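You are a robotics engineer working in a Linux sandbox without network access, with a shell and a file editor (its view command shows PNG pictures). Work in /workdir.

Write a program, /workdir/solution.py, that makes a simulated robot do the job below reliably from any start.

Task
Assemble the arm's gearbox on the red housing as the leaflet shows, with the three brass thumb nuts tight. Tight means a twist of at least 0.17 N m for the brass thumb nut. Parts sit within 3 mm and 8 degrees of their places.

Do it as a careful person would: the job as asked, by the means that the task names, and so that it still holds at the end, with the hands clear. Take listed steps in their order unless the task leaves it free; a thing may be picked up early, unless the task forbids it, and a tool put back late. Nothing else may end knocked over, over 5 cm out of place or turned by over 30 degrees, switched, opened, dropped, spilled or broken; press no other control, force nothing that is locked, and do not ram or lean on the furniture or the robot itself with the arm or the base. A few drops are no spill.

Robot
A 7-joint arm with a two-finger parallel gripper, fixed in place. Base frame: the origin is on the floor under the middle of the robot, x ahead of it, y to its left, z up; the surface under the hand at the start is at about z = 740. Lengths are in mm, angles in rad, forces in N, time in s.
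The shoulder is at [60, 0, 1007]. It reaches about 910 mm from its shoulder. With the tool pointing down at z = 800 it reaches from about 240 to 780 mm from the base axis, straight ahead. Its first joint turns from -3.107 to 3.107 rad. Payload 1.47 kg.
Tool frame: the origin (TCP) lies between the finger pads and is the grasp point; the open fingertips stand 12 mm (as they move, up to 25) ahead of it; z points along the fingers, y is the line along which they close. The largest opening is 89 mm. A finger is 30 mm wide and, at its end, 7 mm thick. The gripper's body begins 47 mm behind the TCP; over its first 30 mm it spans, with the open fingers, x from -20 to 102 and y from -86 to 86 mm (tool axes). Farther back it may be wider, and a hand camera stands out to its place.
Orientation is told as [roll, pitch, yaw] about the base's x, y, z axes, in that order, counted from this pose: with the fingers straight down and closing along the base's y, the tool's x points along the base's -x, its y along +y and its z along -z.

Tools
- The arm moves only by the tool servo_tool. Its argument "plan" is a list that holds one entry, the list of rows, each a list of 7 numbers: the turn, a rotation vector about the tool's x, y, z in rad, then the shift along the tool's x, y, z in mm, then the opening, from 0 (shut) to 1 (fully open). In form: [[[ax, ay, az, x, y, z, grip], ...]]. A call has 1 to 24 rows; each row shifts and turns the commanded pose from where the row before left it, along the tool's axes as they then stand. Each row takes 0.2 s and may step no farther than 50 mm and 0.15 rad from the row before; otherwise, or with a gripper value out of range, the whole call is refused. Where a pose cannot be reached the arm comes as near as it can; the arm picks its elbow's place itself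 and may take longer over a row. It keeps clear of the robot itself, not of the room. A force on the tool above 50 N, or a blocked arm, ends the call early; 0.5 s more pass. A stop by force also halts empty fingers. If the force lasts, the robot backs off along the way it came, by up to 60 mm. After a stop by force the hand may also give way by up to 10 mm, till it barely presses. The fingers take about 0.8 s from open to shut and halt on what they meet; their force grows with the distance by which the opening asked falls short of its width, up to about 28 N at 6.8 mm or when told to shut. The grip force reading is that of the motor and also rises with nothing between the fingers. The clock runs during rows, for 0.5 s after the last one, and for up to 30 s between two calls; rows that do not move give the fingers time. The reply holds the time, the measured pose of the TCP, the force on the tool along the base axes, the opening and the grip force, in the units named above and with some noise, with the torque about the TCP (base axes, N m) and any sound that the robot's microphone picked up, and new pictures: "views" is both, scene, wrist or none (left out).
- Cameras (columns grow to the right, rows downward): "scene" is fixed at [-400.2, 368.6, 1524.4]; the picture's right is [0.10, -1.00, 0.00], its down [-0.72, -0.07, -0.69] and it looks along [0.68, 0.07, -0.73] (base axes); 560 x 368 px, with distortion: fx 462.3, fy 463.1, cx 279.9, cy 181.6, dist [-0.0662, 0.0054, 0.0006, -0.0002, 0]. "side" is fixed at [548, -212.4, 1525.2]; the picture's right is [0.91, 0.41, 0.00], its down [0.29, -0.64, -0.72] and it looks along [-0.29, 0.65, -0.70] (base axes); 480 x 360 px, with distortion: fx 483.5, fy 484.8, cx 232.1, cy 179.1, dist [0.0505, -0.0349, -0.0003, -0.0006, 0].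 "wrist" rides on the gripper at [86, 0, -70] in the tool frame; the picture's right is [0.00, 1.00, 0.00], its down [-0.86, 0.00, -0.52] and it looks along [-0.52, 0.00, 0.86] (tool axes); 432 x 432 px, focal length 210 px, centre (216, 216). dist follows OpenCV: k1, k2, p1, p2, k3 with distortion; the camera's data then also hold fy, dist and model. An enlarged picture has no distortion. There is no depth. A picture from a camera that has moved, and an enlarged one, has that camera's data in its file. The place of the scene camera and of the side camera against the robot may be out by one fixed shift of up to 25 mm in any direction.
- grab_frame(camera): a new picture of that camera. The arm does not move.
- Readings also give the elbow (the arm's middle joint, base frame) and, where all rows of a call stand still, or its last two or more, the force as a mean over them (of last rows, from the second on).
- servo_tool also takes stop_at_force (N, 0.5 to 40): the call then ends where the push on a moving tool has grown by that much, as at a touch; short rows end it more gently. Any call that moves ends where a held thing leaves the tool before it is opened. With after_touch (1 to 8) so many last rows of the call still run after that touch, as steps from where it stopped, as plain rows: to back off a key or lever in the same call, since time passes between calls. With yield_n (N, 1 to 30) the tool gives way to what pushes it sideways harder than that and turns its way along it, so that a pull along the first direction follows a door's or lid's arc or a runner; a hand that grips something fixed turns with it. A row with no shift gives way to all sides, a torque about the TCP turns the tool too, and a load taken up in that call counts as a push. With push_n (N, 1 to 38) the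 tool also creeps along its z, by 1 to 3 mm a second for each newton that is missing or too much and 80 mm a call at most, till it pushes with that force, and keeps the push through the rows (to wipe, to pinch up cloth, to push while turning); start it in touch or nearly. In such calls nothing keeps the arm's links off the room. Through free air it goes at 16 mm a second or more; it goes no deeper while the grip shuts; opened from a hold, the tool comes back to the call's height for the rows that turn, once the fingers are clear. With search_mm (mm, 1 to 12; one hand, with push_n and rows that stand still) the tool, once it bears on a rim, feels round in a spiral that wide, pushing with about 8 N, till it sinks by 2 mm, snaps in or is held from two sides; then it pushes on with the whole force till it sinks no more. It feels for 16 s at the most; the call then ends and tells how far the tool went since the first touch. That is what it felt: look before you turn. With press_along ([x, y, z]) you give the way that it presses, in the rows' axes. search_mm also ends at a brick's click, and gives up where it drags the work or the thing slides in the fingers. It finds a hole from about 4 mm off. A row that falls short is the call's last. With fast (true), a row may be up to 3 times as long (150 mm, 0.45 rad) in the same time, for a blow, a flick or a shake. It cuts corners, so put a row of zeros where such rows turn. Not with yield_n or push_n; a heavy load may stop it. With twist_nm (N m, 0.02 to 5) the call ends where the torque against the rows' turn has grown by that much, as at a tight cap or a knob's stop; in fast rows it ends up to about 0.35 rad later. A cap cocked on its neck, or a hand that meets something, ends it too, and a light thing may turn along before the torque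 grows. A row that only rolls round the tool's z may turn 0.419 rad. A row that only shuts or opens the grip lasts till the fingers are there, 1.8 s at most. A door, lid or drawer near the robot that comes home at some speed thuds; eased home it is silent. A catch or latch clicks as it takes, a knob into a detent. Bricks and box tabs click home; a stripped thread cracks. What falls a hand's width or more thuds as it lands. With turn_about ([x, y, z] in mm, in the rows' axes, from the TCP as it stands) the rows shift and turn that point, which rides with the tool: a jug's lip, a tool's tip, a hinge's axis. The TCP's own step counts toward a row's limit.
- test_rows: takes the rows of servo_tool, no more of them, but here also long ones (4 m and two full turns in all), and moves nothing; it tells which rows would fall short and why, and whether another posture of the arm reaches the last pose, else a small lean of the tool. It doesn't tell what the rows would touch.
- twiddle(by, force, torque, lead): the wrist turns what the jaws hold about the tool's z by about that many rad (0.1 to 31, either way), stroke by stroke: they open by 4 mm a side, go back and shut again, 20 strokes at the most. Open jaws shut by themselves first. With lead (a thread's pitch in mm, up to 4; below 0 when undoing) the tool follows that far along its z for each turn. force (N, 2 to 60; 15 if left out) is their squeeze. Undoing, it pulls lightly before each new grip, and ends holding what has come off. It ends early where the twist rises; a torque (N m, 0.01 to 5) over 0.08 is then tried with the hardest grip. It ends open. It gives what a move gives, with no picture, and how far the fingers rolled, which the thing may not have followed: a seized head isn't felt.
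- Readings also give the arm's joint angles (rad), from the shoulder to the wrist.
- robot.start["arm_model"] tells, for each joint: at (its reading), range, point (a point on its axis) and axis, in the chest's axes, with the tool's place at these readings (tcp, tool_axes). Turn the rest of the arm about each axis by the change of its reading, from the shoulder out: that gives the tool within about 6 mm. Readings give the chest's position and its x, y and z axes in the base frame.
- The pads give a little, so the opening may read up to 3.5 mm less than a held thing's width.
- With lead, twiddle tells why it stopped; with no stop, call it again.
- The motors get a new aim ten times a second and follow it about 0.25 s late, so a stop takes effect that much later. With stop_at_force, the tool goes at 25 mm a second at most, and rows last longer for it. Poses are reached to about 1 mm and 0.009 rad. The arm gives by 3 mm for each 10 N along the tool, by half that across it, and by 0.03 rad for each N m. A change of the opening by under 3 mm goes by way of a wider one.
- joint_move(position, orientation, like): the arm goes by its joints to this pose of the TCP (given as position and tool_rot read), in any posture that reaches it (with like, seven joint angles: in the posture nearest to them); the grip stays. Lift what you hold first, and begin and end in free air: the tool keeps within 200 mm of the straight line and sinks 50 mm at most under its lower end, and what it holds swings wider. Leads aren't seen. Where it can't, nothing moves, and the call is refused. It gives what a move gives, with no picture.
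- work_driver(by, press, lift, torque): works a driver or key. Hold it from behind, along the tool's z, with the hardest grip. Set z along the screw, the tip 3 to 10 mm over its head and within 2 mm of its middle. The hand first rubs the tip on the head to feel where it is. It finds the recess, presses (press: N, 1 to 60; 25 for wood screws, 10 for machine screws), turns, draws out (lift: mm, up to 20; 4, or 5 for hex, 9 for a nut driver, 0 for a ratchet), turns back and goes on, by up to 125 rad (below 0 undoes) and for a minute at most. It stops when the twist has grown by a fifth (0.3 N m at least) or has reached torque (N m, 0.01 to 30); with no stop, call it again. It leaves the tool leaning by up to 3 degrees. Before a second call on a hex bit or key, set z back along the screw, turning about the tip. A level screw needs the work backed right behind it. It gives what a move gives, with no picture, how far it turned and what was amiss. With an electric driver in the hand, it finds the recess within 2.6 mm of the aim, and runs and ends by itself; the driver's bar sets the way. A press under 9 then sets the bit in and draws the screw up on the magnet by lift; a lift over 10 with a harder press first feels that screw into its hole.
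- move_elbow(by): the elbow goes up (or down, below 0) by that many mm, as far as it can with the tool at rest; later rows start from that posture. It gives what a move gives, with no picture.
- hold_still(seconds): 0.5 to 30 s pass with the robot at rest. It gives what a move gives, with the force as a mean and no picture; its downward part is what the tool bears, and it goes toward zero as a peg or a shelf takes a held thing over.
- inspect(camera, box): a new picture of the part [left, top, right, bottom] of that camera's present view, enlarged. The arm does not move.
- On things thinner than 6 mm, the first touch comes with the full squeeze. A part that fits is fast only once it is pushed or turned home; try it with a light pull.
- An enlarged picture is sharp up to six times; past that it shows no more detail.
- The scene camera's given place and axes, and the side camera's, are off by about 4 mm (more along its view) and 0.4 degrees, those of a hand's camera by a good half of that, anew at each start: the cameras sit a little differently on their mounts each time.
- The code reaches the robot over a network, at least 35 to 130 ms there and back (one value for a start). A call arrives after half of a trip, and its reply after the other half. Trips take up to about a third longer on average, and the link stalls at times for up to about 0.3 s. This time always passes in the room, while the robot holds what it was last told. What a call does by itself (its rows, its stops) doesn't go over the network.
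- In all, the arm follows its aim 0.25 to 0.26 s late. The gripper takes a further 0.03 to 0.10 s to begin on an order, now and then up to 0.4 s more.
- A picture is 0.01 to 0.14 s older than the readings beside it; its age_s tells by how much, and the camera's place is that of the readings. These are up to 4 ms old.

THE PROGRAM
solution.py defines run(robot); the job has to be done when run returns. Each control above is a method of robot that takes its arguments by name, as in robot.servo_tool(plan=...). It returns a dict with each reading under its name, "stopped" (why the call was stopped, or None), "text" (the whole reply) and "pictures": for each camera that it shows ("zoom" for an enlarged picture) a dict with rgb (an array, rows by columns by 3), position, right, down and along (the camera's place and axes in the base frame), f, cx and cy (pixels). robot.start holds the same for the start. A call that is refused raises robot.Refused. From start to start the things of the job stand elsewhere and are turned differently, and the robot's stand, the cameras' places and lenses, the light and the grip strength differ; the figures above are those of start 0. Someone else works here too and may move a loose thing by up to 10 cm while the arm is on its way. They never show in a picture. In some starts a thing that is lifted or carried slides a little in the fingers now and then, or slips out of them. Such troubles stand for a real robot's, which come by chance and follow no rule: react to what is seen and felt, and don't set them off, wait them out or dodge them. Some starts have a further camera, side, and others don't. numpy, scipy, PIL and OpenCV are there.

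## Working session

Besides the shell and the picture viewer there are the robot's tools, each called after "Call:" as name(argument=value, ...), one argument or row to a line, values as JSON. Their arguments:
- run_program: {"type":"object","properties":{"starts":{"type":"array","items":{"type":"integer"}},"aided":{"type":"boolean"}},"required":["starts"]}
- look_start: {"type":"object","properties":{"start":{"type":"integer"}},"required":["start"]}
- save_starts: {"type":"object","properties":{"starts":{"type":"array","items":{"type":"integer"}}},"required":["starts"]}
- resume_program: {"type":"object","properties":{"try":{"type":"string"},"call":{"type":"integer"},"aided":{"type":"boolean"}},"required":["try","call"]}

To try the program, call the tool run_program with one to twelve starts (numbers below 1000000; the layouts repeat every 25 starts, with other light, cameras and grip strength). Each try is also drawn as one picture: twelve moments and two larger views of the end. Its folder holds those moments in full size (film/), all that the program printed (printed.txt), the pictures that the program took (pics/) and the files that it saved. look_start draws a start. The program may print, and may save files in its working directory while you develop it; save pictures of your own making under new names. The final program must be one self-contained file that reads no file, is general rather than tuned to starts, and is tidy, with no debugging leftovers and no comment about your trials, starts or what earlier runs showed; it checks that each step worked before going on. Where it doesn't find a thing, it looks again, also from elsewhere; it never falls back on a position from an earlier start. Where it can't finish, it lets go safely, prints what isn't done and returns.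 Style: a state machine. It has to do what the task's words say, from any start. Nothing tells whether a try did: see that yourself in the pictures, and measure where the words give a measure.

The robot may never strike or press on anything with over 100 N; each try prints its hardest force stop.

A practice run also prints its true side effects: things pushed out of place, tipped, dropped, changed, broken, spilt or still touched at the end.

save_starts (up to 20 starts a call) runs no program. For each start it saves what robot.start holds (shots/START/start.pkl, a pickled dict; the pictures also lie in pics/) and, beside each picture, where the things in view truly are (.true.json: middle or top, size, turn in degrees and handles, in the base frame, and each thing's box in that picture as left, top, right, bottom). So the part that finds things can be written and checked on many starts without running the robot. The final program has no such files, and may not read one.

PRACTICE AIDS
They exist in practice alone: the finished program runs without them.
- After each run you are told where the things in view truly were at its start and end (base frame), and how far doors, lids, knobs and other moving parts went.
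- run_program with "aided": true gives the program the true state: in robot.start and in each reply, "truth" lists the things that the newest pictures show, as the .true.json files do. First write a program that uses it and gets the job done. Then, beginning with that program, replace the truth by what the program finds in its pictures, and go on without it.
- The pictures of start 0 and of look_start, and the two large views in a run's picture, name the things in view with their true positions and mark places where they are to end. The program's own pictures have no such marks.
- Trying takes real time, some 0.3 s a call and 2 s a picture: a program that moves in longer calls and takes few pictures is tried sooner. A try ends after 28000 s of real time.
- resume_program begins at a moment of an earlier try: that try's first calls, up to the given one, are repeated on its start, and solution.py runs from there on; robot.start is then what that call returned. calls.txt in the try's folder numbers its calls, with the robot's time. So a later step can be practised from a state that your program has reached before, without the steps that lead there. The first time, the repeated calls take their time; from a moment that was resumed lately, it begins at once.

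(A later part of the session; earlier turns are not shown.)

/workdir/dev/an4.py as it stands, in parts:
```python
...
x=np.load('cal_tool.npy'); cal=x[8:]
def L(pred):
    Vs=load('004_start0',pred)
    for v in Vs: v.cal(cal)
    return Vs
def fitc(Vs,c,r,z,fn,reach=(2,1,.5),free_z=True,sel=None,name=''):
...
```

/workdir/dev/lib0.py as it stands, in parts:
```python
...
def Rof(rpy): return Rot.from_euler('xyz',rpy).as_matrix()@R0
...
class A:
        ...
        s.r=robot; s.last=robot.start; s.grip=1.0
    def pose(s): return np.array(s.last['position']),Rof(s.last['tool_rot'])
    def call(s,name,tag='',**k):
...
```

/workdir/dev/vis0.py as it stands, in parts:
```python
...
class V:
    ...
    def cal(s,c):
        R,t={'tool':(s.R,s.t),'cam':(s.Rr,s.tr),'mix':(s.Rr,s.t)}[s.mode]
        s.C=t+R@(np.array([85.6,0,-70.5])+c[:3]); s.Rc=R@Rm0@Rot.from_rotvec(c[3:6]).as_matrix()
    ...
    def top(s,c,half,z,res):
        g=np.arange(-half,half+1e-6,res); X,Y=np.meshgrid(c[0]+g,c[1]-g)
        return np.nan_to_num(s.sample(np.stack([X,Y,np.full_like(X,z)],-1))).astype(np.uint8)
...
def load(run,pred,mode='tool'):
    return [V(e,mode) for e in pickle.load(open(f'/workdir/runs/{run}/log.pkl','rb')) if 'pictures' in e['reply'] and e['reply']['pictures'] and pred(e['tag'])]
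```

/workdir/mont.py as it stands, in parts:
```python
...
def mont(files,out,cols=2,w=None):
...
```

View /tmp/a.png

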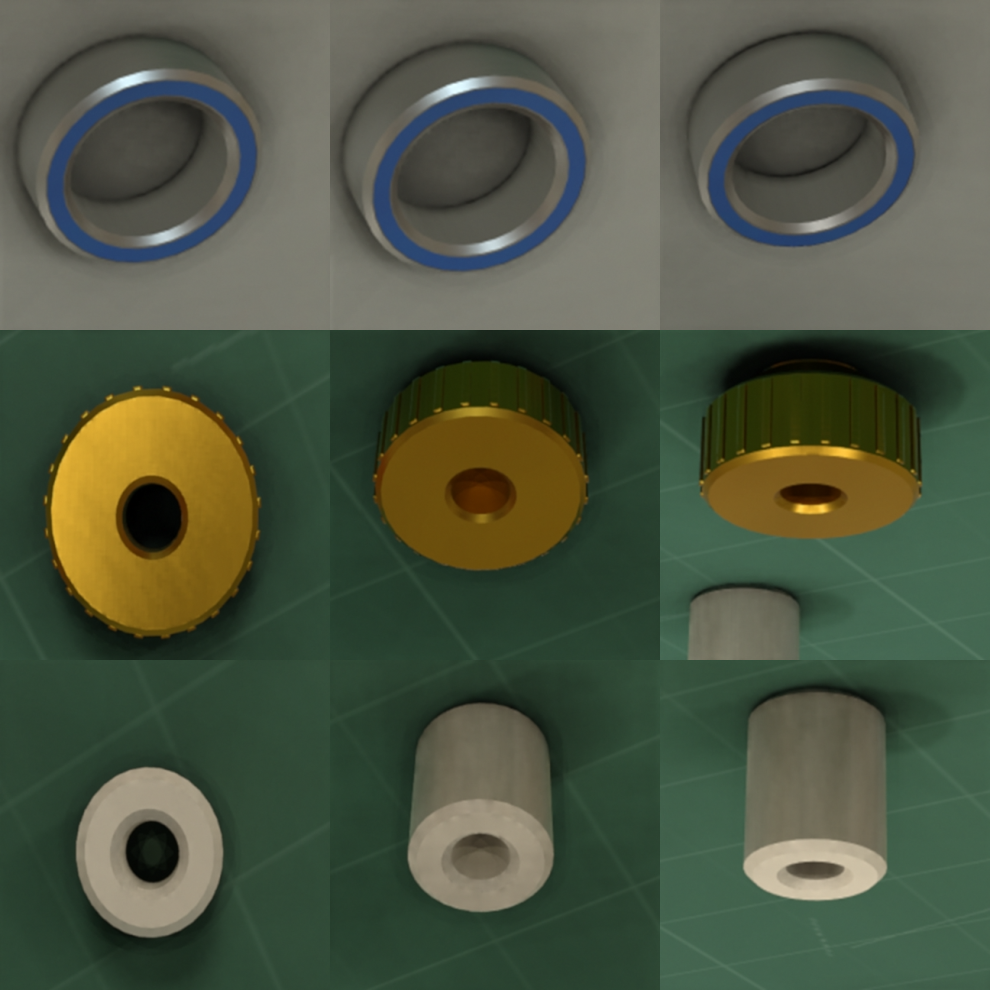

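View /tmp/b.png

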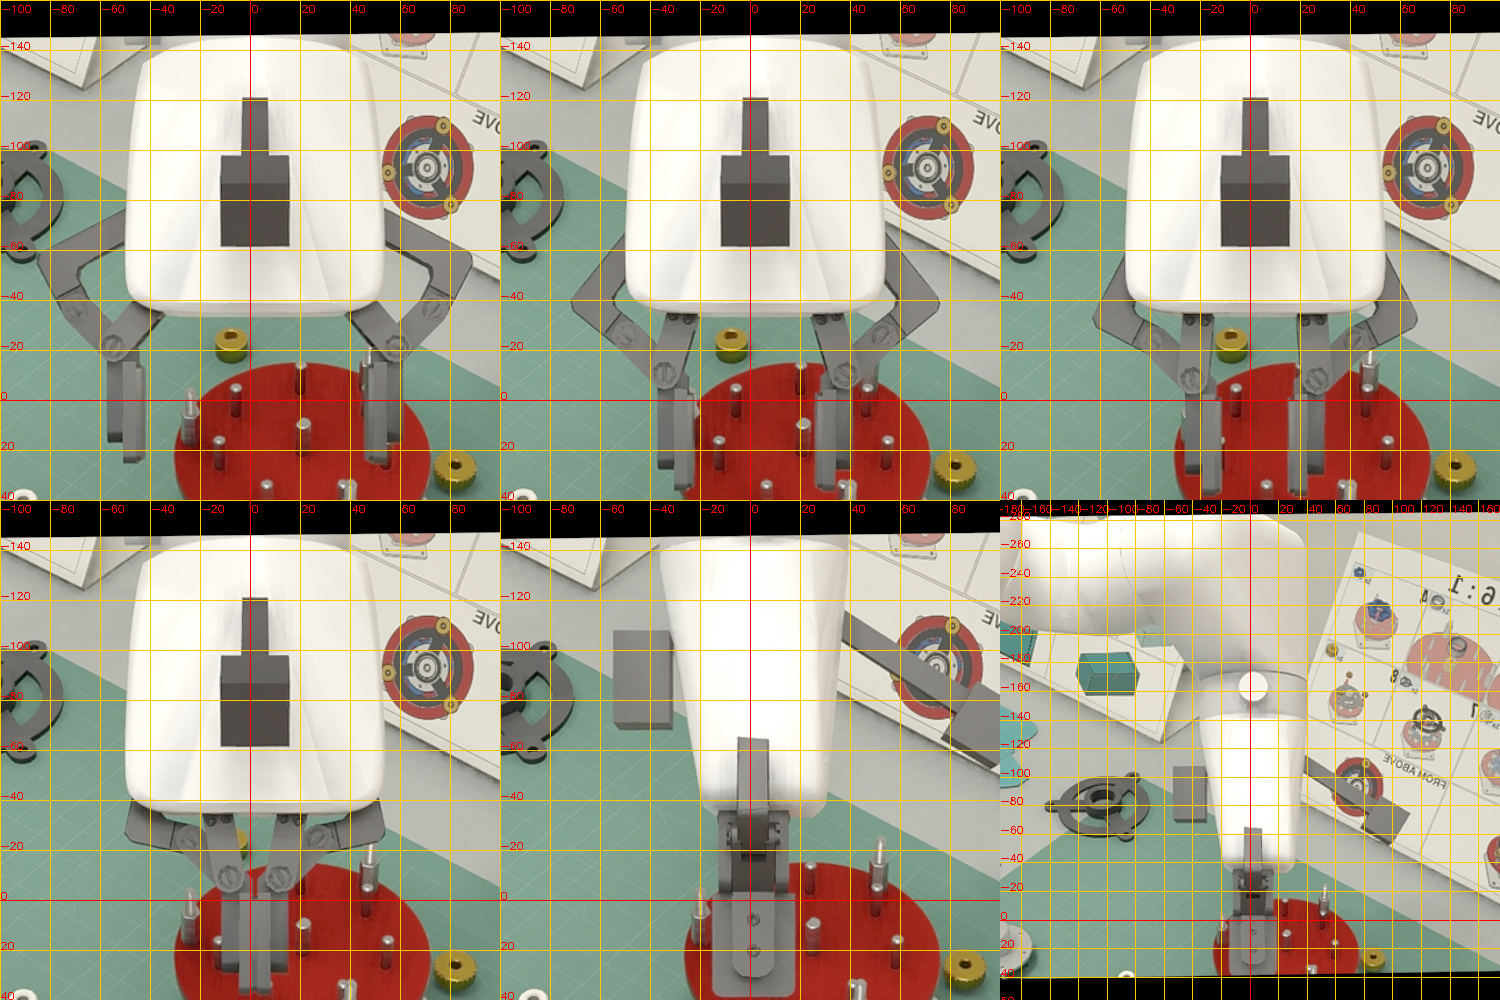

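```bash
cd /workdir/dev
grep -E '^(bear|nut|roll)' ../runs/005_start0/printed.txt | sed -E 's/F \[.* j /j /' | cut -c1-200; cat > kin.py <<'E'
import numpy as np,pickle
from scipy.spatial.transform import Rotation as Rot
s=pickle.load(open('/workdir/shots/0/start.pkl','rb')); M=s['arm_model']
def fk(q):
    R=np.eye(3);t=np.zeros(3)
    for a,p,ax,qq in zip(M['at'],M['point'],M['axis'],q):
        ax=np.array(ax);Q=Rot.from_rotvec(ax/np.linalg.norm(ax)*(qq-a)).as_matrix(); p=np.array(p)
        t=t+R@(p-Q@p); R=R@Q
    return R@M['tcp']+t+[0,0,1007],R@np.array(M['tool_axes']).T
if __name__=='__main__':
    from scipy.optimize import least_squares
    print(fk([0]*7))
    for z in (767,800,850,885,930,1000):
      out=[]
      for tilt in (0,.1,.2,.3,.45,.6):
        best=0
        for r in range(600,950,5):
            def f(x):
                p,R=fk([0,x[0],0,x[1],0,x[2],0]); return [p[0]-60-r,p[2]-z,300*(R[0,2]-np.sin(tilt))]
            s_=least_squares(f,[.9,1.0,1.0]); 
            if s_.cost>.1: break
            best=r
        out.append(best)
      print(z,out)
E
python3 kin.py
```

```text
bear 4.9 [190.4, 686.9, 943.5] [0.003, 0.002, 0.228] j [1.389, 1.121, -0.031, 0.377, 0.031, 1.642, -1.993] None
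bear 5.8 [190.9, 688.2, 938.8] [0.004, 0.002, 0.237] j [1.389, 1.1, -0.035, 0.428, 0.033, 1.611, -2.002] None
bear 7.0 [174.2, 722.9, 892.1] [0.009, -0.187, 0.253] j [1.492, 1.206, -0.112, 0.398, -0.066, 1.464, -1.936] None
nut 10.8 [209.5, 677.6, 834.5] [-0.002, 0.002, 0.302] j [1.398, 0.967, -0.086, 0.967, 0.077, 1.211, -2.122] None
nut 12.5 [103.9, 644.9, 812.8] [-0.002, 0.0, 0.293] j [1.564, 0.77, -0.087, 1.377, 0.072, 0.998, -1.972] None
nut 14.3 [58.3, 629.5, 814.3] [0.004, -0.501, 0.302] j [1.993, 0.7, -0.353, 1.627, -0.38, 0.803, -1.456] None
roll 18.0 [107.4, 621.6, 834.1] [0.002, 0.0, 0.295] j [1.646, 0.663, -0.195, 1.508, 0.145, 0.984, -2.026] None
roll 19.5 [4.0, 589.4, 816.6] [0.0, 0.0, 0.3] j [1.815, 0.583, -0.176, 1.691, 0.126, 0.878, -1.855] None
roll 21.3 [-42.8, 574.1, 814.3] [-0.005, -0.496, 0.302] j [2.262, 0.63, -0.426, 1.745, -0.332, 0.86, -1.311] None
(array([-4.10557412e+01, -9.57327488e-03,  1.88935533e+03]), array([[-9.99999988e-01, -1.76997592e-04, -1.09236754e-04],
       [ 1.77010445e-04, -9.99999994e-01, -2.61260553e-05],
       [-1.09222128e-04, -2.61353897e-05,  1.00000000e+00]]))
767 [725, 745, 770, 790, 820, 845]
800 [720, 745, 770, 790, 820, 845]
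850 [715, 740, 765, 790, 820, 850]
885 [710, 735, 760, 785, 820, 850]
930 [700, 725, 755, 780, 815, 845]
1000 [675, 705, 730, 760, 795, 830]
```

```bash
cd /workdir/dev
cat > an7.py <<'E'
from an4 import *
Vs=L(lambda t:t=='Hz80'); H=x[:2]
gr=lambda c:c.sum(-1)
for a in (164,44,-76):
    c=H+61*np.array([np.cos(np.radians(a)),np.sin(np.radians(a))])
    ims=[v.top(c,10,838,.1)[...,::-1] for v in Vs]
    m=np.median(np.array(ims),0).astype('u1'); globals().setdefault('O',[]).append(m)
    ims=[v.top(c,10,824,.1)[...,::-1] for v in Vs]
    m=np.median(np.array(ims),0).astype('u1'); O.append(m)
    ims=[v.top(c,10,826,.1)[...,::-1] for v in Vs]
    m=np.median(np.array(ims),0).astype('u1'); O.append(m)
for m in O:
    for k in range(0,201,10): cv2.line(m,(k,98),(k,102),(255,255,0)); cv2.line(m,(98,k),(102,k),(255,255,0))
W=L(lambda t:t in('H','disc','cam'))
for i in (3,11,15):
    m=W[i].top(H,100,745,.5)[...,::-1].copy()
    for k in range(0,401,20): cv2.line(m,(k,198),(k,202),(255,255,0)); cv2.line(m,(198,k),(202,k),(255,255,0))
    O.append(m)
mont(O,'/tmp/a.png',6,280)
Vs=L(lambda t:t=='coverz75')
for c in ([512.5,330],[617.3,342],[575,246]): fitc([Vs[0],Vs[2]],c,3.6,745,lambda c:-np.abs(c[...,1]-c[...,0]) if c is None else -gr(c),free_z=False,name='lug')
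Vs=load('005_start0',lambda t:t=='nutz18')
for v in Vs:v.cal(cal)
p=fitc(Vs,[128,652],11.5,754,lambda c:c[...,0],sel=lambda d:d>-3,name='nut')
fitc(Vs[:1],p[:2],3.2,753.3,lambda c:-c[...,0],free_z=False,name='nut hole',reach=(.6,.3))
Vs=load('005_start0',lambda t:t=='rollz18')
for v in Vs:v.cal(cal)
p=fitc(Vs,[26,596],8,759,lambda c:c[...,0],sel=lambda d:d>-3,name='roller')
fitc(Vs[:1],p[:2],3.2,758.7,lambda c:-c[...,0],free_z=False,name='roller hole',reach=(.6,.3))
Vs=load('005_start0',lambda t:t=='bearz22')
for v in Vs:v.cal(cal)
p=fitc(Vs,[218,809],14,752,lambda c:c[...,2]-c[...,0],free_z=False,name='bear out'); fitc(Vs,p[:2],11.5,752,lambda c:-c[...,2]+c[...,0],free_z=False,name='bear in')
E
python3 an7.py
```

```text
lug [512.543 330.919   3.529 745.   ] 0.051
lug [617.273 342.299   3.66  745.   ] 0.111
lug [574.857 245.762   3.602 745.   ] 0.11
nut [127.995 651.653  11.296 754.095] 0.042
nut hole [128.05  651.643   3.354 753.3  ] 0.017
roller [ 26.858 596.077   8.014 758.932] 0.029
roller hole [ 26.525 596.277   2.889 758.7  ] 0.016
bear out [217.891 808.365  13.729 752.   ] 0.056
bear in [217.893 808.366  11.643 752.   ] 0.047
```

View /tmp/a.png

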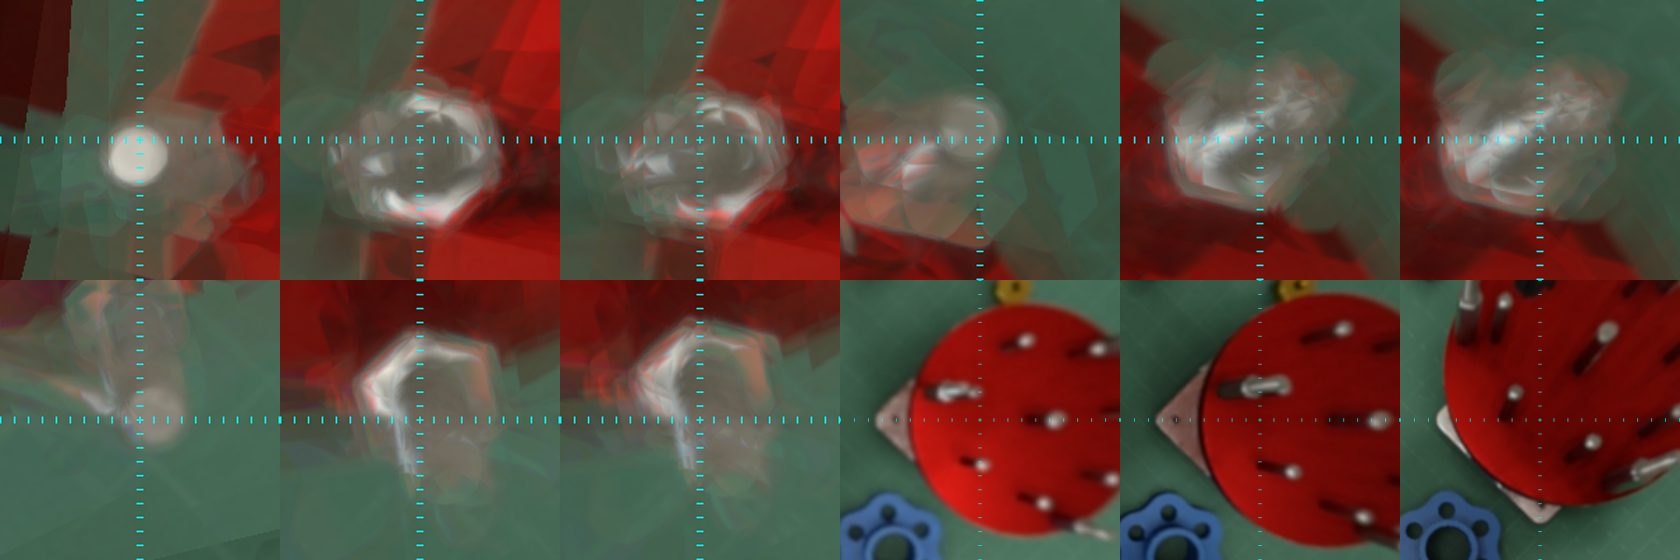

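```bash
cd /workdir/dev
cat > s1_core.py <<'E'
"""Assembles the joint gearbox on the red housing, in the leaflet's order.

The hand camera is calibrated on the housing and the table is surveyed. Each part is then
measured from close by, gripped, checked in the hand, eased into place under a force guard
and checked again in a picture. Lengths are in mm, angles in rad, forces in N.
"""
from collections import namedtuple
from dataclasses import dataclass

import cv2
import numpy as np
from scipy.ndimage import gaussian_filter1d
from scipy.optimize import least_squares
from scipy.spatial.transform import Rotation

TURN = 2 * np.pi
UP = np.array([0.0, 0.0, 1.0])

# The robot.
SHOULDER = np.array([60.0, 0.0])
FULL_OPENING = 89.0
ROLL_RANGE = 2.5
CAMERA_PLACE = np.array([85.6, 0.0, -70.5])
CAMERA_AXES = Rotation.from_matrix([[0, -0.8561, -0.5168], [1, 0, 0], [0, -0.5168, 0.8561]]).as_matrix()
CAMERA_FOCAL, CAMERA_SIZE = 210.1, 432

# The housing. Heights count from the top of its red plate.
TABLE_GUESS, PLATE_HEIGHT, PLATE_RADIUS, FOOT_HALF_SIDE = 740.0, 58.0, 70.0, 55.0
PIN_CIRCLE, PIN_TOP, SHAFT_TOP = 46.0, 22.0, 24.0
STUD_CIRCLE, POST_TOP, STUD_TOP = 61.0, 26.0, 40.0
PIN_ANGLES = np.arange(7) * TURN / 7
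STUD_ANGLES = np.radians([90.0, 210.0, 330.0])
ECCENTRICITY = 3.0


class Setback(Exception):
    """A step did not go as planned; the job looks again and tries anew."""


class Slipped(Setback):
    """The part has left the fingers."""


class GiveUp(Exception):
    """The job cannot be finished."""


def wrap(angle, period=TURN):
    return (angle + period / 2) % period - period / 2


def unit(angle):
    return np.stack([np.cos(angle), np.sin(angle)], axis=-1)


def bearing_of(vector):
    return np.arctan2(vector[..., 1], vector[..., 0])


def length(vector):
    return np.linalg.norm(vector, axis=-1)


def at_height(xy, z):
    xy = np.asarray(xy, float)
    return np.concatenate([xy, np.broadcast_to(z, xy.shape[:-1])[..., None]], axis=-1)


def about_z(angle):
    c, s = np.cos(angle), np.sin(angle)
    return np.array([[c, -s, 0], [s, c, 0], [0, 0, 1.0]])


def azimuth(point):
    return bearing_of(np.asarray(point)[:2] - SHOULDER)


def tool_axes(heading, lean=0.0):
    """Tool axes with the camera side toward `heading`; `lean` points the fingers that way too."""
    c, s = np.cos(lean), np.sin(lean)
    return about_z(heading) @ np.array([[c, 0, s], [0, -1.0, 0], [s, 0, -c]])


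def fingertip(opening):
    """How far the fingertips stand ahead of the TCP."""
    return float(np.interp(opening, [0, 27, 44, 65, 89], [25.0, 25.0, 23.7, 19.8, 12.0]))


class Pose(namedtuple("Pose", "place heading lean", defaults=[0.0])):
    """A pose of the TCP. The heading is not wrapped: it counts on as the wrist rolls."""

    @property
    def axes(self):
        return tool_axes(self.heading, self.lean)

    def shifted(self, step):
        return self._replace(place=self.place + step)

    def at(self, z):
        return self._replace(place=at_height(self.place[:2], z))

    def reach_margin(self):
        """How much farther out or in the arm could go; negative where it cannot come."""
        if abs(self.heading - azimuth(self.place)) > ROLL_RANGE:
            return -1000.0
        wrist = self.place - 215 * self.axes[:, 2]
        out = length(wrist[:2] - SHOULDER)
        return min(712 - np.hypot(out, 1.2 * (wrist[2] - 985)), out - 215)


class Arm:
    """Moves the tool through absolute poses and keeps track of the commanded one."""

    def __init__(self, robot):
        self.robot = robot
        self.reading = robot.start
        self.grip = min(1.0, self.width / FULL_OPENING)
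        self.resync()

    @property
    def place(self):
        return np.array(self.reading["position"], float)

    @property
    def axes(self):
        return Rotation.from_euler("xyz", self.reading["tool_rot"]).as_matrix() @ np.diag([-1.0, 1, -1])

    @property
    def width(self):
        return self.reading["grip_width"]

    @property
    def force(self):
        return np.array(self.reading["wrist_force"], float)

    @property
    def pose(self):
        """The commanded pose."""
        x = self.aim_axes[:, 0]
        joints = self.reading["joint angles"]
        rough = azimuth(self.aim_place) - joints[6]
        return Pose(self.aim_place.copy(), rough + wrap(bearing_of(x) - rough), np.arcsin(x[2]))

    def resync(self, share=1.0):
        """Draws the believed command toward the measured pose."""
        if share == 1.0:
            self.aim_place, self.aim_axes = self.place, self.axes
            return
        self.aim_place = self.aim_place + share * (self.place - self.aim_place)
        error = Rotation.from_matrix(self.aim_axes.T @ self.axes).as_rotvec()
        self.aim_axes = self.aim_axes @ Rotation.from_rotvec(share * error).as_matrix()

    def call(self, tool, **arguments):
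        reply = getattr(self.robot, tool)(**arguments)
        if "position" in reply:
            self.reading = reply
        return reply

    def _rows(self, poses, step):
        """Rows that lead through the poses, easing in and out on each leg."""
        rows, here = [], self.pose
        for goal in poses:
            span = max(length(goal.place - here.place) / step,
                       np.hypot(goal.heading - here.heading, goal.lean - here.lean) / 0.13)
            count = max(1, int(np.ceil(span)))
            shares = np.ones(1) if span < 0.3 else np.r_[0.5, np.ones(count), 0.5]
            for s in np.cumsum(shares) / shares.sum():
                place = here.place + s * (goal.place - here.place)
                axes = tool_axes(here.heading + s * (goal.heading - here.heading),
                                 here.lean + s * (goal.lean - here.lean))
                turn = Rotation.from_matrix(self.aim_axes.T @ axes).as_rotvec()
                turn *= min(1.0, 0.149 / max(length(turn), 1e-9))
                rows.append([*turn, *(self.aim_axes.T @ (place - self.aim_place)), self.grip])
                self.aim_place = place
                self.aim_axes = self.aim_axes @ Rotation.from_rotvec(turn).as_matrix()
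            here = goal
        return rows

    def _still(self, count):
        return [[0, 0, 0, 0, 0, 0, self.grip]] * count

    def _send(self, rows, **options):
        """Sends the rows and returns why they were stopped, or None."""
        for first in range(0, len(rows), 24):
            plan = [[[float(value) for value in row] for row in rows[first:first + 24]]]
            stopped = self.call("servo_tool", plan=plan, **options)["stopped"]
            if stopped:
                return stopped
        return None

    def move(self, *poses, step=45.0):
        """Goes through the poses in free air."""
        stopped = self._send(self._rows(poses, step) + self._still(1))
        missed = length(self.place - self.aim_place)
        if stopped or missed > 6:
            self.resync()
            raise Setback(stopped or f"the hand ended {missed:.0f} mm from its aim")
        self.resync(0.25)

    def feel(self, goal, force, step=4.0):
        """Goes toward a pose until something pushes back; tells whether something did."""
        start = self.aim_place
        stopped = self._send(self._rows([goal], step), stop_at_force=force)
        if stopped:
            way = (goal.place - start) / max(length(goal.place - start), 1e-9)
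            self.aim_place = start + way * ((self.place - start) @ way)
        return bool(stopped)

    def press(self, force, rows=5, **options):
        """Pushes along the fingers with a steady force."""
        self._send(self._still(rows), push_n=force, **options)
        self.resync()

    def set_opening(self, width):
        self.grip = float(np.clip(width / FULL_OPENING, 0, 1))
        self._send(self._still(1))

    def tidy_elbow(self):
        """Brings the elbow back over the arm's plane where it has wandered off."""
        joints = list(self.reading["joint angles"])
        if abs(joints[2]) < 0.6:
            return
        pose = self.pose
        like = [azimuth(pose.place), joints[1], 0.0, joints[3], 0.0, joints[5],
                azimuth(pose.place) - pose.heading]
        try:
            self.call("joint_move", position=self.reading["position"],
                      orientation=self.reading["tool_rot"], like=[float(q) for q in like])
        except self.robot.Refused:
            return
        self.resync()
E
cat > s2_vision.py <<'E'


# ---------------------------------------------------------------- pictures

class View:
    """A picture with its lens and the camera's place."""

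    def __init__(self, picture, place=None, axes=None):
        self.image = picture["rgb"].astype(np.float32)
        self.focal = np.array([picture["f"], picture.get("fy", picture["f"])])
        self.centre = np.array([picture["cx"], picture["cy"]]) - 0.5
        self.distortion = picture.get("dist", [0.0, 0.0])[:2]
        self.tool_place, self.tool_axes = place, axes
        self.eye = np.array(picture["position"], float)
        self.axes = np.array([picture["right"], picture["down"], picture["along"]], float).T

    def mounted(self, mount):
        """Places a hand camera's view from the tool's pose and the mount's six errors."""
        self.eye, self.axes = camera_pose(self.tool_place, self.tool_axes, mount)
        return self

    def pixels(self, points):
        local = (points - self.eye) @ self.axes
        flat = local[..., :2] / np.maximum(local[..., 2:], 1e-3)
        square = np.minimum((flat ** 2).sum(-1, keepdims=True), 2.0)
        k1, k2 = self.distortion
        return self.centre + self.focal * flat * (1 + k1 * square + k2 * square ** 2)

    def on_level(self, pixels, z):
        """Where the rays through these pixels meet the level z."""
        rays = at_height((pixels - self.centre) / self.focal, 1.0) @ self.axes.T
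        return (self.eye + rays * ((z - self.eye[2]) / rays[..., 2])[..., None])[..., :2]

    def colours(self, points):
        """The colours seen at points in space; nan outside the picture."""
        where = np.clip(self.pixels(points), -9, 9999).astype(np.float32)
        grid = where.reshape(-1, where.shape[-2], 2)
        found = cv2.remap(self.image, grid, None, cv2.INTER_LINEAR, borderValue=(np.nan,) * 3)
        return found.reshape(points.shape)

    def plan(self, middle, half, z, step):
        """The level z seen from straight above: the grid's places and their colours."""
        line = np.arange(-round(half / step), round(half / step) + 1) * step
        grid = np.stack(np.meshgrid(middle[0] + line, middle[1] + line), axis=-1)
        return grid, self.colours(at_height(grid, z))

    def edges(self, points, normals, reach, feature):
        """Along each normal, the place where the feature falls most steeply, and by how much."""
        line, step = np.linspace(-reach, reach, 41, retstep=True)
        profile = feature(self.colours(points[:, None] + line[:, None] * normals[:, None]))
        fall = np.nan_to_num(-gaussian_filter1d(profile, max(1.0, 0.12 / step), axis=1, order=1)) / step
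        best = np.clip(fall.argmax(axis=1), 1, 39)
        before, peak, after = (fall[np.arange(len(best)), best + k] for k in (-1, 0, 1))
        fine = np.clip(0.5 * (before - after) / np.minimum(before - 2 * peak + after, -1e-9), -1, 1)
        return line[best] + step * fine, np.where(np.isfinite(profile).all(axis=1), peak, 0.0)


def camera_pose(tool_place, axes, mount):
    return (tool_place + axes @ (CAMERA_PLACE + mount[:3]),
            axes @ CAMERA_AXES @ Rotation.from_rotvec(mount[3:]).as_matrix())


def redness(colour):
    r, g, b = np.moveaxis(colour, -1, 0)
    return np.clip((r - 1.4 * g - 0.6 * np.abs(g - b)) / (r + 25), 0, 1)


def greenness(colour):
    r, g, b = np.moveaxis(colour, -1, 0)
    return np.minimum(g - r, 2.5 * (g - b)) / (g + 15)


def greyness(colour):
    return colour.min(axis=-1) / (colour.max(axis=-1) + 10)


def steel_on_red(colour):
    return np.clip((colour[..., 1] / (colour[..., 0] + 8) - 0.4) / 0.3, 0, 1)


def ring(radius, z, count=60, middle=(0.0, 0.0)):
    """Points of a level circle and their outward normals."""
    way = unit(np.arange(count) * TURN / count)
    return at_height(middle + radius * way, z), at_height(way, 0.0)


def band_mean(values, inner, outer, step):
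    """The mean of a plan's values over an annulus round every place."""
    line = np.arange(-np.ceil(outer / step), np.ceil(outer / step) + 1) * step
    distance = np.hypot(*np.meshgrid(line, line))
    kernel = ((distance >= inner) & (distance <= outer)).astype(np.float32)
    return cv2.filter2D(np.nan_to_num(values).astype(np.float32), -1, kernel / kernel.sum(),
                        borderType=cv2.BORDER_CONSTANT)


# ---------------------------------------------------------------- the housing

@dataclass
class Housing:
    middle: np.ndarray
    top: float
    angle: float = 0.0

    @property
    def table(self):
        return self.top - PLATE_HEIGHT

    @property
    def pins(self):
        return self.middle + PIN_CIRCLE * unit(self.angle + PIN_ANGLES)

    @property
    def studs(self):
        return self.middle + STUD_CIRCLE * unit(self.angle + STUD_ANGLES)


def spot_plate(view, around, half):
    """The likeliest place of the red plate in a view, and how well it fits (up to 1)."""
    grid, colour = view.plan(around, half, TABLE_GUESS + PLATE_HEIGHT, 3.0)
    red = (np.nan_to_num(redness(colour)) > 0.25).astype(np.float32)
    score = band_mean(red, 0, PLATE_RADIUS, 3.0) - band_mean(red, PLATE_RADIUS + 3, PLATE_RADIUS + 25, 3.0)
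    best = np.unravel_index(score.argmax(), score.shape)
    return grid[best], float(score[best])


def rim_pixels(view, housing, reach):
    """Pixels on the plate's upper edge, where that edge is its outline."""
    points, normals = ring(PLATE_RADIUS, housing.top, 90, housing.middle)
    shift, strength = view.edges(points, normals, reach, lambda c: c[..., 0] - c[..., 1])
    good = (((points - view.eye) * normals).sum(axis=1) > 5) & (strength > 0.3 * np.percentile(strength, 70))
    return view.pixels(points + shift[:, None] * normals)[good & (strength > 5)]


def pin_pixel(view, place, z):
    """The pixel in the middle of a pin's bright end, or None where it is not seen alone."""
    for _ in range(3):
        grid, colour = view.plan(place, 4.6, z, 0.2)
        weight = steel_on_red(colour) * (length(grid - place) < 4.6)
        area = weight.sum() * 0.04
        if not area > 5:
            return None
        place = (grid * weight[..., None]).sum(axis=(0, 1)) / weight.sum()
    return view.pixels(at_height(place, z)) if 18 < area < 38 else None


def housing_angle(views, housing):
    """The housing's turn, from the seven pins and then from the three studs."""
    def seen(angles, radius, z, feature):
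        points = at_height(housing.middle + radius * unit(angles), housing.top + z)
        return sum(np.nan_to_num(feature(view.colours(points))).sum(axis=1) for view in views)

    trials = np.radians(np.arange(0, 360 / 7, 0.25))
    score = sum(seen(trials[:, None] + PIN_ANGLES, PIN_CIRCLE + d, PIN_TOP - 1, steel_on_red) for d in (-2, 0, 2))
    trials = trials[gaussian_filter1d(score, 6, mode="wrap").argmax()] + PIN_ANGLES
    score = sum(seen(trials[:, None] + STUD_ANGLES, STUD_CIRCLE, z, greyness) for z in range(26, 41, 2))
    return trials[score.argmax()]


def calibrate(views, housing):
    """Fits the housing's pose and the camera's mount to several views of the bare housing."""
    def model(x):
        return Housing(x[:2], x[2], x[3]), x[4:]

    def misfit(x):
        housing, mount = model(x)
        errors = [mount[:3] / 30, mount[3:] / 0.1, [(housing.table - TABLE_GUESS) / 10]]
        for view, rim, pins in observed:
            view.mounted(mount)
            errors.append(0.5 * (length(view.on_level(rim, housing.top) - housing.middle) - PLATE_RADIUS + 0.2))
            errors += [view.on_level(pixel, housing.top + PIN_TOP - 1) - housing.pins[k] for k, pixel in pins]
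        return np.concatenate(errors)

    x = np.r_[housing.middle, housing.top, np.zeros(7)]
    for stage, reach in enumerate((10, 4, 2, 1.5)):
        housing, mount = model(x)
        views = [view.mounted(mount) for view in views]
        if stage == 2:
            x[3] = housing.angle = housing_angle(views, housing)
        observed = []
        for view in views:
            pins = [(k, pin_pixel(view, pin, housing.top + PIN_TOP - 1))
                    for k, pin in enumerate(housing.pins) if stage >= 2]
            observed.append((view, rim_pixels(view, housing, reach), [p for p in pins if p[1] is not None]))
        fit = least_squares(misfit, x, loss="soft_l1", f_scale=0.2, x_scale=[1, 1, 1, 0.01, 1, 1, 1, 0.01, 0.01, 0.01])
        x = fit.x
    pins_seen = sum(len(pins) for _, _, pins in observed)
    if pins_seen < 3 * len(views) or np.median(np.abs(fit.fun)) > 0.25:
        raise Setback("the pictures do not fit the housing")
    return model(x)


def shaft_flat(view, housing):
    """The direction in which the flat of the drive shaft faces, and the misfit of its outline."""
    points, normals = ring(3.6, housing.top + SHAFT_TOP - 0.7, 120, housing.middle)
    shift, _ = view.edges(points, normals, 1.8, steel_on_red)
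    outline = points[:, :2] + shift[:, None] * normals[:, :2] - housing.middle

    def misfit(x):
        local = outline - x[:2]
        return np.maximum(length(local) - 4.0, local @ unit(x[2]) - 3.0) - x[3]

    fits = [least_squares(misfit, [0, 0, angle, 0], loss="soft_l1", f_scale=0.05)
            for angle in np.arange(8) * TURN / 8]
    best = min(fits, key=lambda fit: fit.cost)
    return best.x[2], float(np.abs(best.fun).mean())


def mat_frame(view, housing):
    """The direction from the robot across the green mat, and how far behind the housing it ends."""
    grid, colour = view.plan(housing.middle, 330, housing.table, 3.0)
    green = (np.nan_to_num(greenness(colour)) > 0.12).astype(np.uint8)
    green = cv2.morphologyEx(green, cv2.MORPH_OPEN, np.ones((3, 3), np.uint8))
    outward = azimuth(housing.middle)
    offsets = (grid - housing.middle)[green > 0]
    if len(offsets) < 3000:
        return outward, 150.0
    trials = outward + np.radians(np.arange(-44, 45))
    limits = np.percentile(offsets @ unit(trials).T, [1.5, 98.5], axis=0)
    best = (limits[1] - limits[0]).argmin()
    return trials[best], float(limits[1, best])
E
cat > s3_plan.py <<'E'


# ---------------------------------------------------------------- where the hand may go

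def camera_at(eye, heading, lean=0.0):
    """The pose that puts the hand camera at `eye`."""
    return Pose(eye - tool_axes(heading, lean) @ CAMERA_PLACE, heading, lean)


def overhead_pose(target, height):
    """A pose that shows the target clear of the fingers, from as nearly above it as the arm allows."""
    heading = azimuth(target)
    out = length(target[:2] - SHOULDER)
    for shift in sorted(range(-400, 401, 10), key=abs):
        eye = at_height(SHOULDER + (out + shift) * unit(heading), target[2] + height)
        for lean in np.clip(0.3 - np.arctan2(shift, height) + np.array([0.0, 0.15]), 0.0, 0.9):
            pose = camera_at(eye, heading, lean)
            if pose.reach_margin() > 0:
                return pose
    raise Setback("no pose shows that place")
E
cat > s4_job.py <<'E'


# ---------------------------------------------------------------- the job

class Job:
    def __init__(self, robot):
        self.arm = Arm(robot)
        self.mount = np.zeros(6)
        self.housing = None

    def snap(self, target=None, half=None):
        """A picture of the hand camera: all of it, or enlarged round a target."""
        arm = self.arm
        if target is None:
            picture = arm.call("grab_frame", camera="wrist")["pictures"]["wrist"]
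        else:
            eye, axes = camera_pose(arm.place, arm.axes, self.mount)
            corners = (target + ring(half, 0.0, 16)[0] - eye) @ axes
            pixels = CAMERA_SIZE / 2 + CAMERA_FOCAL * corners[:, :2] / np.maximum(corners[:, 2:], 1.0)
            side = int(np.clip(np.ptp(pixels, axis=0).max(), 72, CAMERA_SIZE))
            left, top = np.clip((pixels.min(axis=0) + pixels.max(axis=0) - side) / 2, 0, CAMERA_SIZE - side)
            box = [int(left), int(top), int(left) + side, int(top) + side]
            picture = arm.call("inspect", camera="wrist", box=box)["pictures"]["zoom"]
        return View(picture, arm.place, arm.axes).mounted(self.mount)

    def find_housing(self):
        arm = self.arm
        views = [View(picture) for picture in arm.robot.start["pictures"].values()]
        guesses = sorted((spot_plate(view, SHOULDER + [200, 0], 750) for view in views), key=lambda g: -g[1])
        places = [place for place, score in guesses if score > 0.2]
        places += [SHOULDER + 520 * unit(angle) for angle in (0.5, 0.0, 1.0, -0.5, 1.5, -1.0, -1.5)]
        for place in places:
            for _ in range(2):
                arm.move(overhead_pose(at_height(place, TABLE_GUESS), 400))
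                view = self.snap()
                seen, score = spot_plate(view, place, 400)
                if score < 0.4:
                    break
                if score > 0.7 and length(seen - place) < 80:
                    self.housing = Housing(seen, TABLE_GUESS + PLATE_HEIGHT)
                    self.outward, self.mat_depth = mat_frame(view, self.housing)
                    return
                place = seen
        raise GiveUp("the red housing was not found")

    def measure_housing(self):
        arm, middle = self.arm, at_height(self.housing.middle, self.housing.top)
        views = []
        for turn, lean, back, height in ((0.0, 0.3, 0, 190), (1.0, 0.0, 70, 170), (2.0, -0.15, 70, 170),
                                         (0.7, 0.0, 10, 250), (-0.8, 0.3, -20, 180), (-2.0, 0.0, 50, 165),
                                         (-1.0, 0.0, 0, 165)):
            heading = azimuth(middle) + turn
            pose = camera_at(middle + at_height(back * unit(heading), height), heading, lean)
            if pose.reach_margin() > 0:
                arm.move(pose)
                views.append(self.snap(middle, 85))
        self.housing, self.mount = calibrate(views, self.housing)
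        self.flat, misfit = shaft_flat(self.snap(at_height(self.housing.middle, self.housing.top + SHAFT_TOP), 10), self.housing)
        print(self.housing, self.mount, np.degrees([self.flat, self.outward]), misfit, self.mat_depth)

    def survey_places(self):
        ahead, left = unit(self.outward), unit(self.outward + np.pi / 2)
        spots = [(-100, -290), (100, -290), (100, -100), (100, 100), (100, 290), (-100, 290), (-100, 100), (-100, -100)]
        return [at_height(self.housing.middle + a * ahead + b * left, self.housing.table) for a, b in spots]
E
cat > devwrap.py <<'E'


# ================= development only
import pickle as _pk, traceback as _tb, time as _tm
_LOG=[]
class _Rec:
    def __init__(s,robot): s._r=robot; s.start=robot.start; s.Refused=robot.Refused; s.last=robot.start; s.n=0; s.tag=''
    def __getattr__(s,name):
        f=getattr(s._r,name)
        def g(**k):
            s.n+=1
            r=f(**k)
            if 'position' in r: s.last=r
            if 'truth' in r: s.truth=r['truth']
            e=dict(n=s.n,name=name,tag=s.tag,args=k,reply={a:b for a,b in r.items()},state={a:b for a,b in s.last.items() if a not in('pictures','truth','arm_model')})
            if r.get('pictures'):
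                e['reply']['pictures']={c:{**p,'rgb':cv2.imencode('.png',p['rgb'])[1]} for c,p in r['pictures'].items()}
                if _JOB: e['mount']=_JOB[0].mount.copy()
            _LOG.append(e)
            if 'position' in r:
                o={a:b for a,b in k.items() if a!='plan'}
                extra=[l for l in r['text'].split('\n') if not l.startswith(('time_s','position','tool_rot','wrist_force','torque:','grip_width','finger_force','joint angles','elbow','chest','joints allow'))]
                _TR.append(f"{s.n} {r['time_s']} {name[:5]} {len(k['plan'][0]) if 'plan' in k else ''} {o or ''} p{r['position']} r{r['tool_rot']} F{r['wrist_force']} T{r['torque']} w{r['grip_width']}/{r['finger_force']} j3={r['joint angles'][2]} j7={r['joint angles'][6]} {' | '.join(extra)}")
            else: _TR.append(f"{s.n} {name} {k} {s.tag}")
            return r
        return g
_TR=[]; _JOB=[]
_print=print
def print(*a):
    _print(*a); _TR.append('## '+' '.join(str(x) for x in a))
np.set_printoptions(precision=2,suppress=True,linewidth=200)
def _finish(extra=None):
    open('trace.txt','w').write('\n'.join(_TR)+'\n'); _pk.dump(dict(log=_LOG,extra=extra),open('log.pkl','wb'))
E
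cat > d1.py <<'E'
def run(robot):
    rec=_Rec(robot); job=Job(rec); _JOB.append(job); ex={}
    try:
        rec.tag='find'; job.find_housing(); rec.tag='cal'; job.measure_housing()
        h=job.housing; ex.update(middle=h.middle,top=h.top,angle=h.angle,mount=job.mount,outward=job.outward,depth=job.mat_depth,flat=job.flat)
        T={}
        def note(tr):
            for t in tr:
                if t['name'].split()[-1] in('cam','bearing','disc','roller','flange','cover','nut'): T[(t['name'],tuple(t['centre']))]=t
        note(robot.start['truth'])
        rec.tag='survey'
        for P in job.survey_places():
            job.arm.move(overhead_pose(P,290)); job.snap(P,150); job.arm.tidy_elbow()
        seen={}
        for t in sorted(T.values(),key=lambda t:azimuth(np.array(t['centre']))):
            k=t['name'].split()[-1]; seen[k]=seen.get(k,0)+1
            if seen[k]>3: continue
            P=at_height(t['centre'][:2],t['foot_top_z'][1]); d=P[:2]-h.middle
            rec.tag='look '+k
            e=P+np.array([0,0,205.]); 
            if length(d)<130: e[:2]+=d/length(d)*25
            pose=camera_at(e,azimuth(P)+(len(_LOG)%3-1)*1.2)
            if pose.reach_margin()<0: pose=overhead_pose(P,215)
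            job.arm.move(pose); job.snap(P,{'disc':55,'cover':85,'flange':50}.get(k,25)); job.arm.tidy_elbow()
    except Exception: print(_tb.format_exc())
    finally: _finish(ex)
E
cat > build.py <<'E'
import sys
parts=['s1_core.py','s2_vision.py','s2b_parts.py','s3_plan.py','s4_job.py']
import os
src=''.join(open('/workdir/dev/'+p).read() for p in parts if os.path.exists('/workdir/dev/'+p))
open('/workdir/dev/sol.py','w').write(src)
if len(sys.argv)>1: src+=open('/workdir/dev/devwrap.py').read()+open('/workdir/dev/'+sys.argv[1]).read()
open('/workdir/solution.py','w').write(src)
compile(src,'s','exec')
E
python3 build.py d1.py; python3 - <<'E'
from sol import *
import pickle,time
from lib0 import Rof
for i in range(12):
    s=pickle.load(open(f'../shots/{i}/start.pkl','rb'))
    print(i,[(k,*[np.round(a,2) for a in spot_plate(View(p),SHOULDER+[200,0],750)]) for k,p in s['pictures'].items()])
L=pickle.load(open('../runs/004_start0/log.pkl','rb'))
mk=lambda e:View(e['reply']['pictures']['zoom'],np.array(e['state']['position']),Rof(e['state']['tool_rot']))
t=time.time();h,m=calibrate([mk(e) for e in L if e['tag']=='Hz80'],Housing(np.array([263,475.]),798));print(h,m,time.time()-t)
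for e in L:
    if e['tag']=='Hz15': a,b=shaft_flat(mk(e).mounted(m),h);print(round(np.degrees(wrap(a)),1),round(b,3),end='; ')
E
```

```text
0 [('scene', array([245., 477.]), np.float64(0.93)), ('wrist', array([263., 477.]), np.float64(0.88)), ('side', array([266., 465.]), np.float64(0.92))]
1 [('scene', array([566.,   9.]), np.float64(0.94)), ('wrist', array([572.,  -3.]), np.float64(0.89)), ('side', array([575.,  18.]), np.float64(0.95))]
2 [('scene', array([284., 507.]), np.float64(0.9)), ('wrist', array([302., 513.]), np.float64(0.76)), ('side', array([305., 474.]), np.float64(0.88))]
3 [('scene', array([317., 498.]), np.float64(0.92)), ('wrist', array([335., 477.]), np.float64(0.94)), ('side', array([347., 474.]), np.float64(0.91))]
4 [('scene', array([257., 486.]), np.float64(0.94)), ('wrist', array([269., 477.]), np.float64(0.94)), ('side', array([257., 495.]), np.float64(0.9))]
5 [('scene', array([443., 495.]), np.float64(0.89)), ('wrist', array([437., 510.]), np.float64(0.88)), ('side', array([416., 531.]), np.float64(0.92))]
6 [('scene', array([458., 225.]), np.float64(0.91)), ('wrist', array([476., 198.]), np.float64(0.93)), ('side', array([470., 210.]), np.float64(0.92))]
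7 [('scene', array([347., 456.]), np.float64(0.91)), ('wrist', array([335., 477.]), np.float64(0.9)), ('side', array([338., 480.]), np.float64(0.93))]
8 [('scene', array([449., 126.]), np.float64(0.88)), ('wrist', array([473., 105.]), np.float64(0.93)), ('side', array([464.,  72.]), np.float64(0.91))]
9 [('scene', array([377., 498.]), np.float64(0.9)), ('wrist', array([401., 477.]), np.float64(0.88)), ('side', array([395., 471.]), np.float64(0.91))]
10 [('scene', array([473., 177.]), np.float64(0.32)), ('wrist', array([476., 150.]), np.float64(0.93)), ('side', array([476., 150.]), np.float64(0.93))]
11 [('scene', array([422.,  66.]), np.float64(0.89)), ('wrist', array([425.,  48.]), np.float64(0.93)), ('side', array([422.,  30.]), np.float64(0.9))]
Housing(middle=array([267.20120806, 479.33352761]), top=np.float64(797.8517989744764), angle=np.float64(5.498729907937192)) [ 1.38188418e+00  1.77291535e+00 -2.65678468e+00  4.57171329e-05
 -1.18880011e-03 -3.25927863e-03] 1.5971336364746094
-43.9 0.069; -45.5 0.038; -44.7 0.06; -45.5 0.043; -44.3 0.062; -44.9 0.065; -44.2 0.065; -46.0 0.062; -45.7 0.088; -46.9 0.077; -44.4 0.062; -45.5 0.044; -46.5 0.039; 
```

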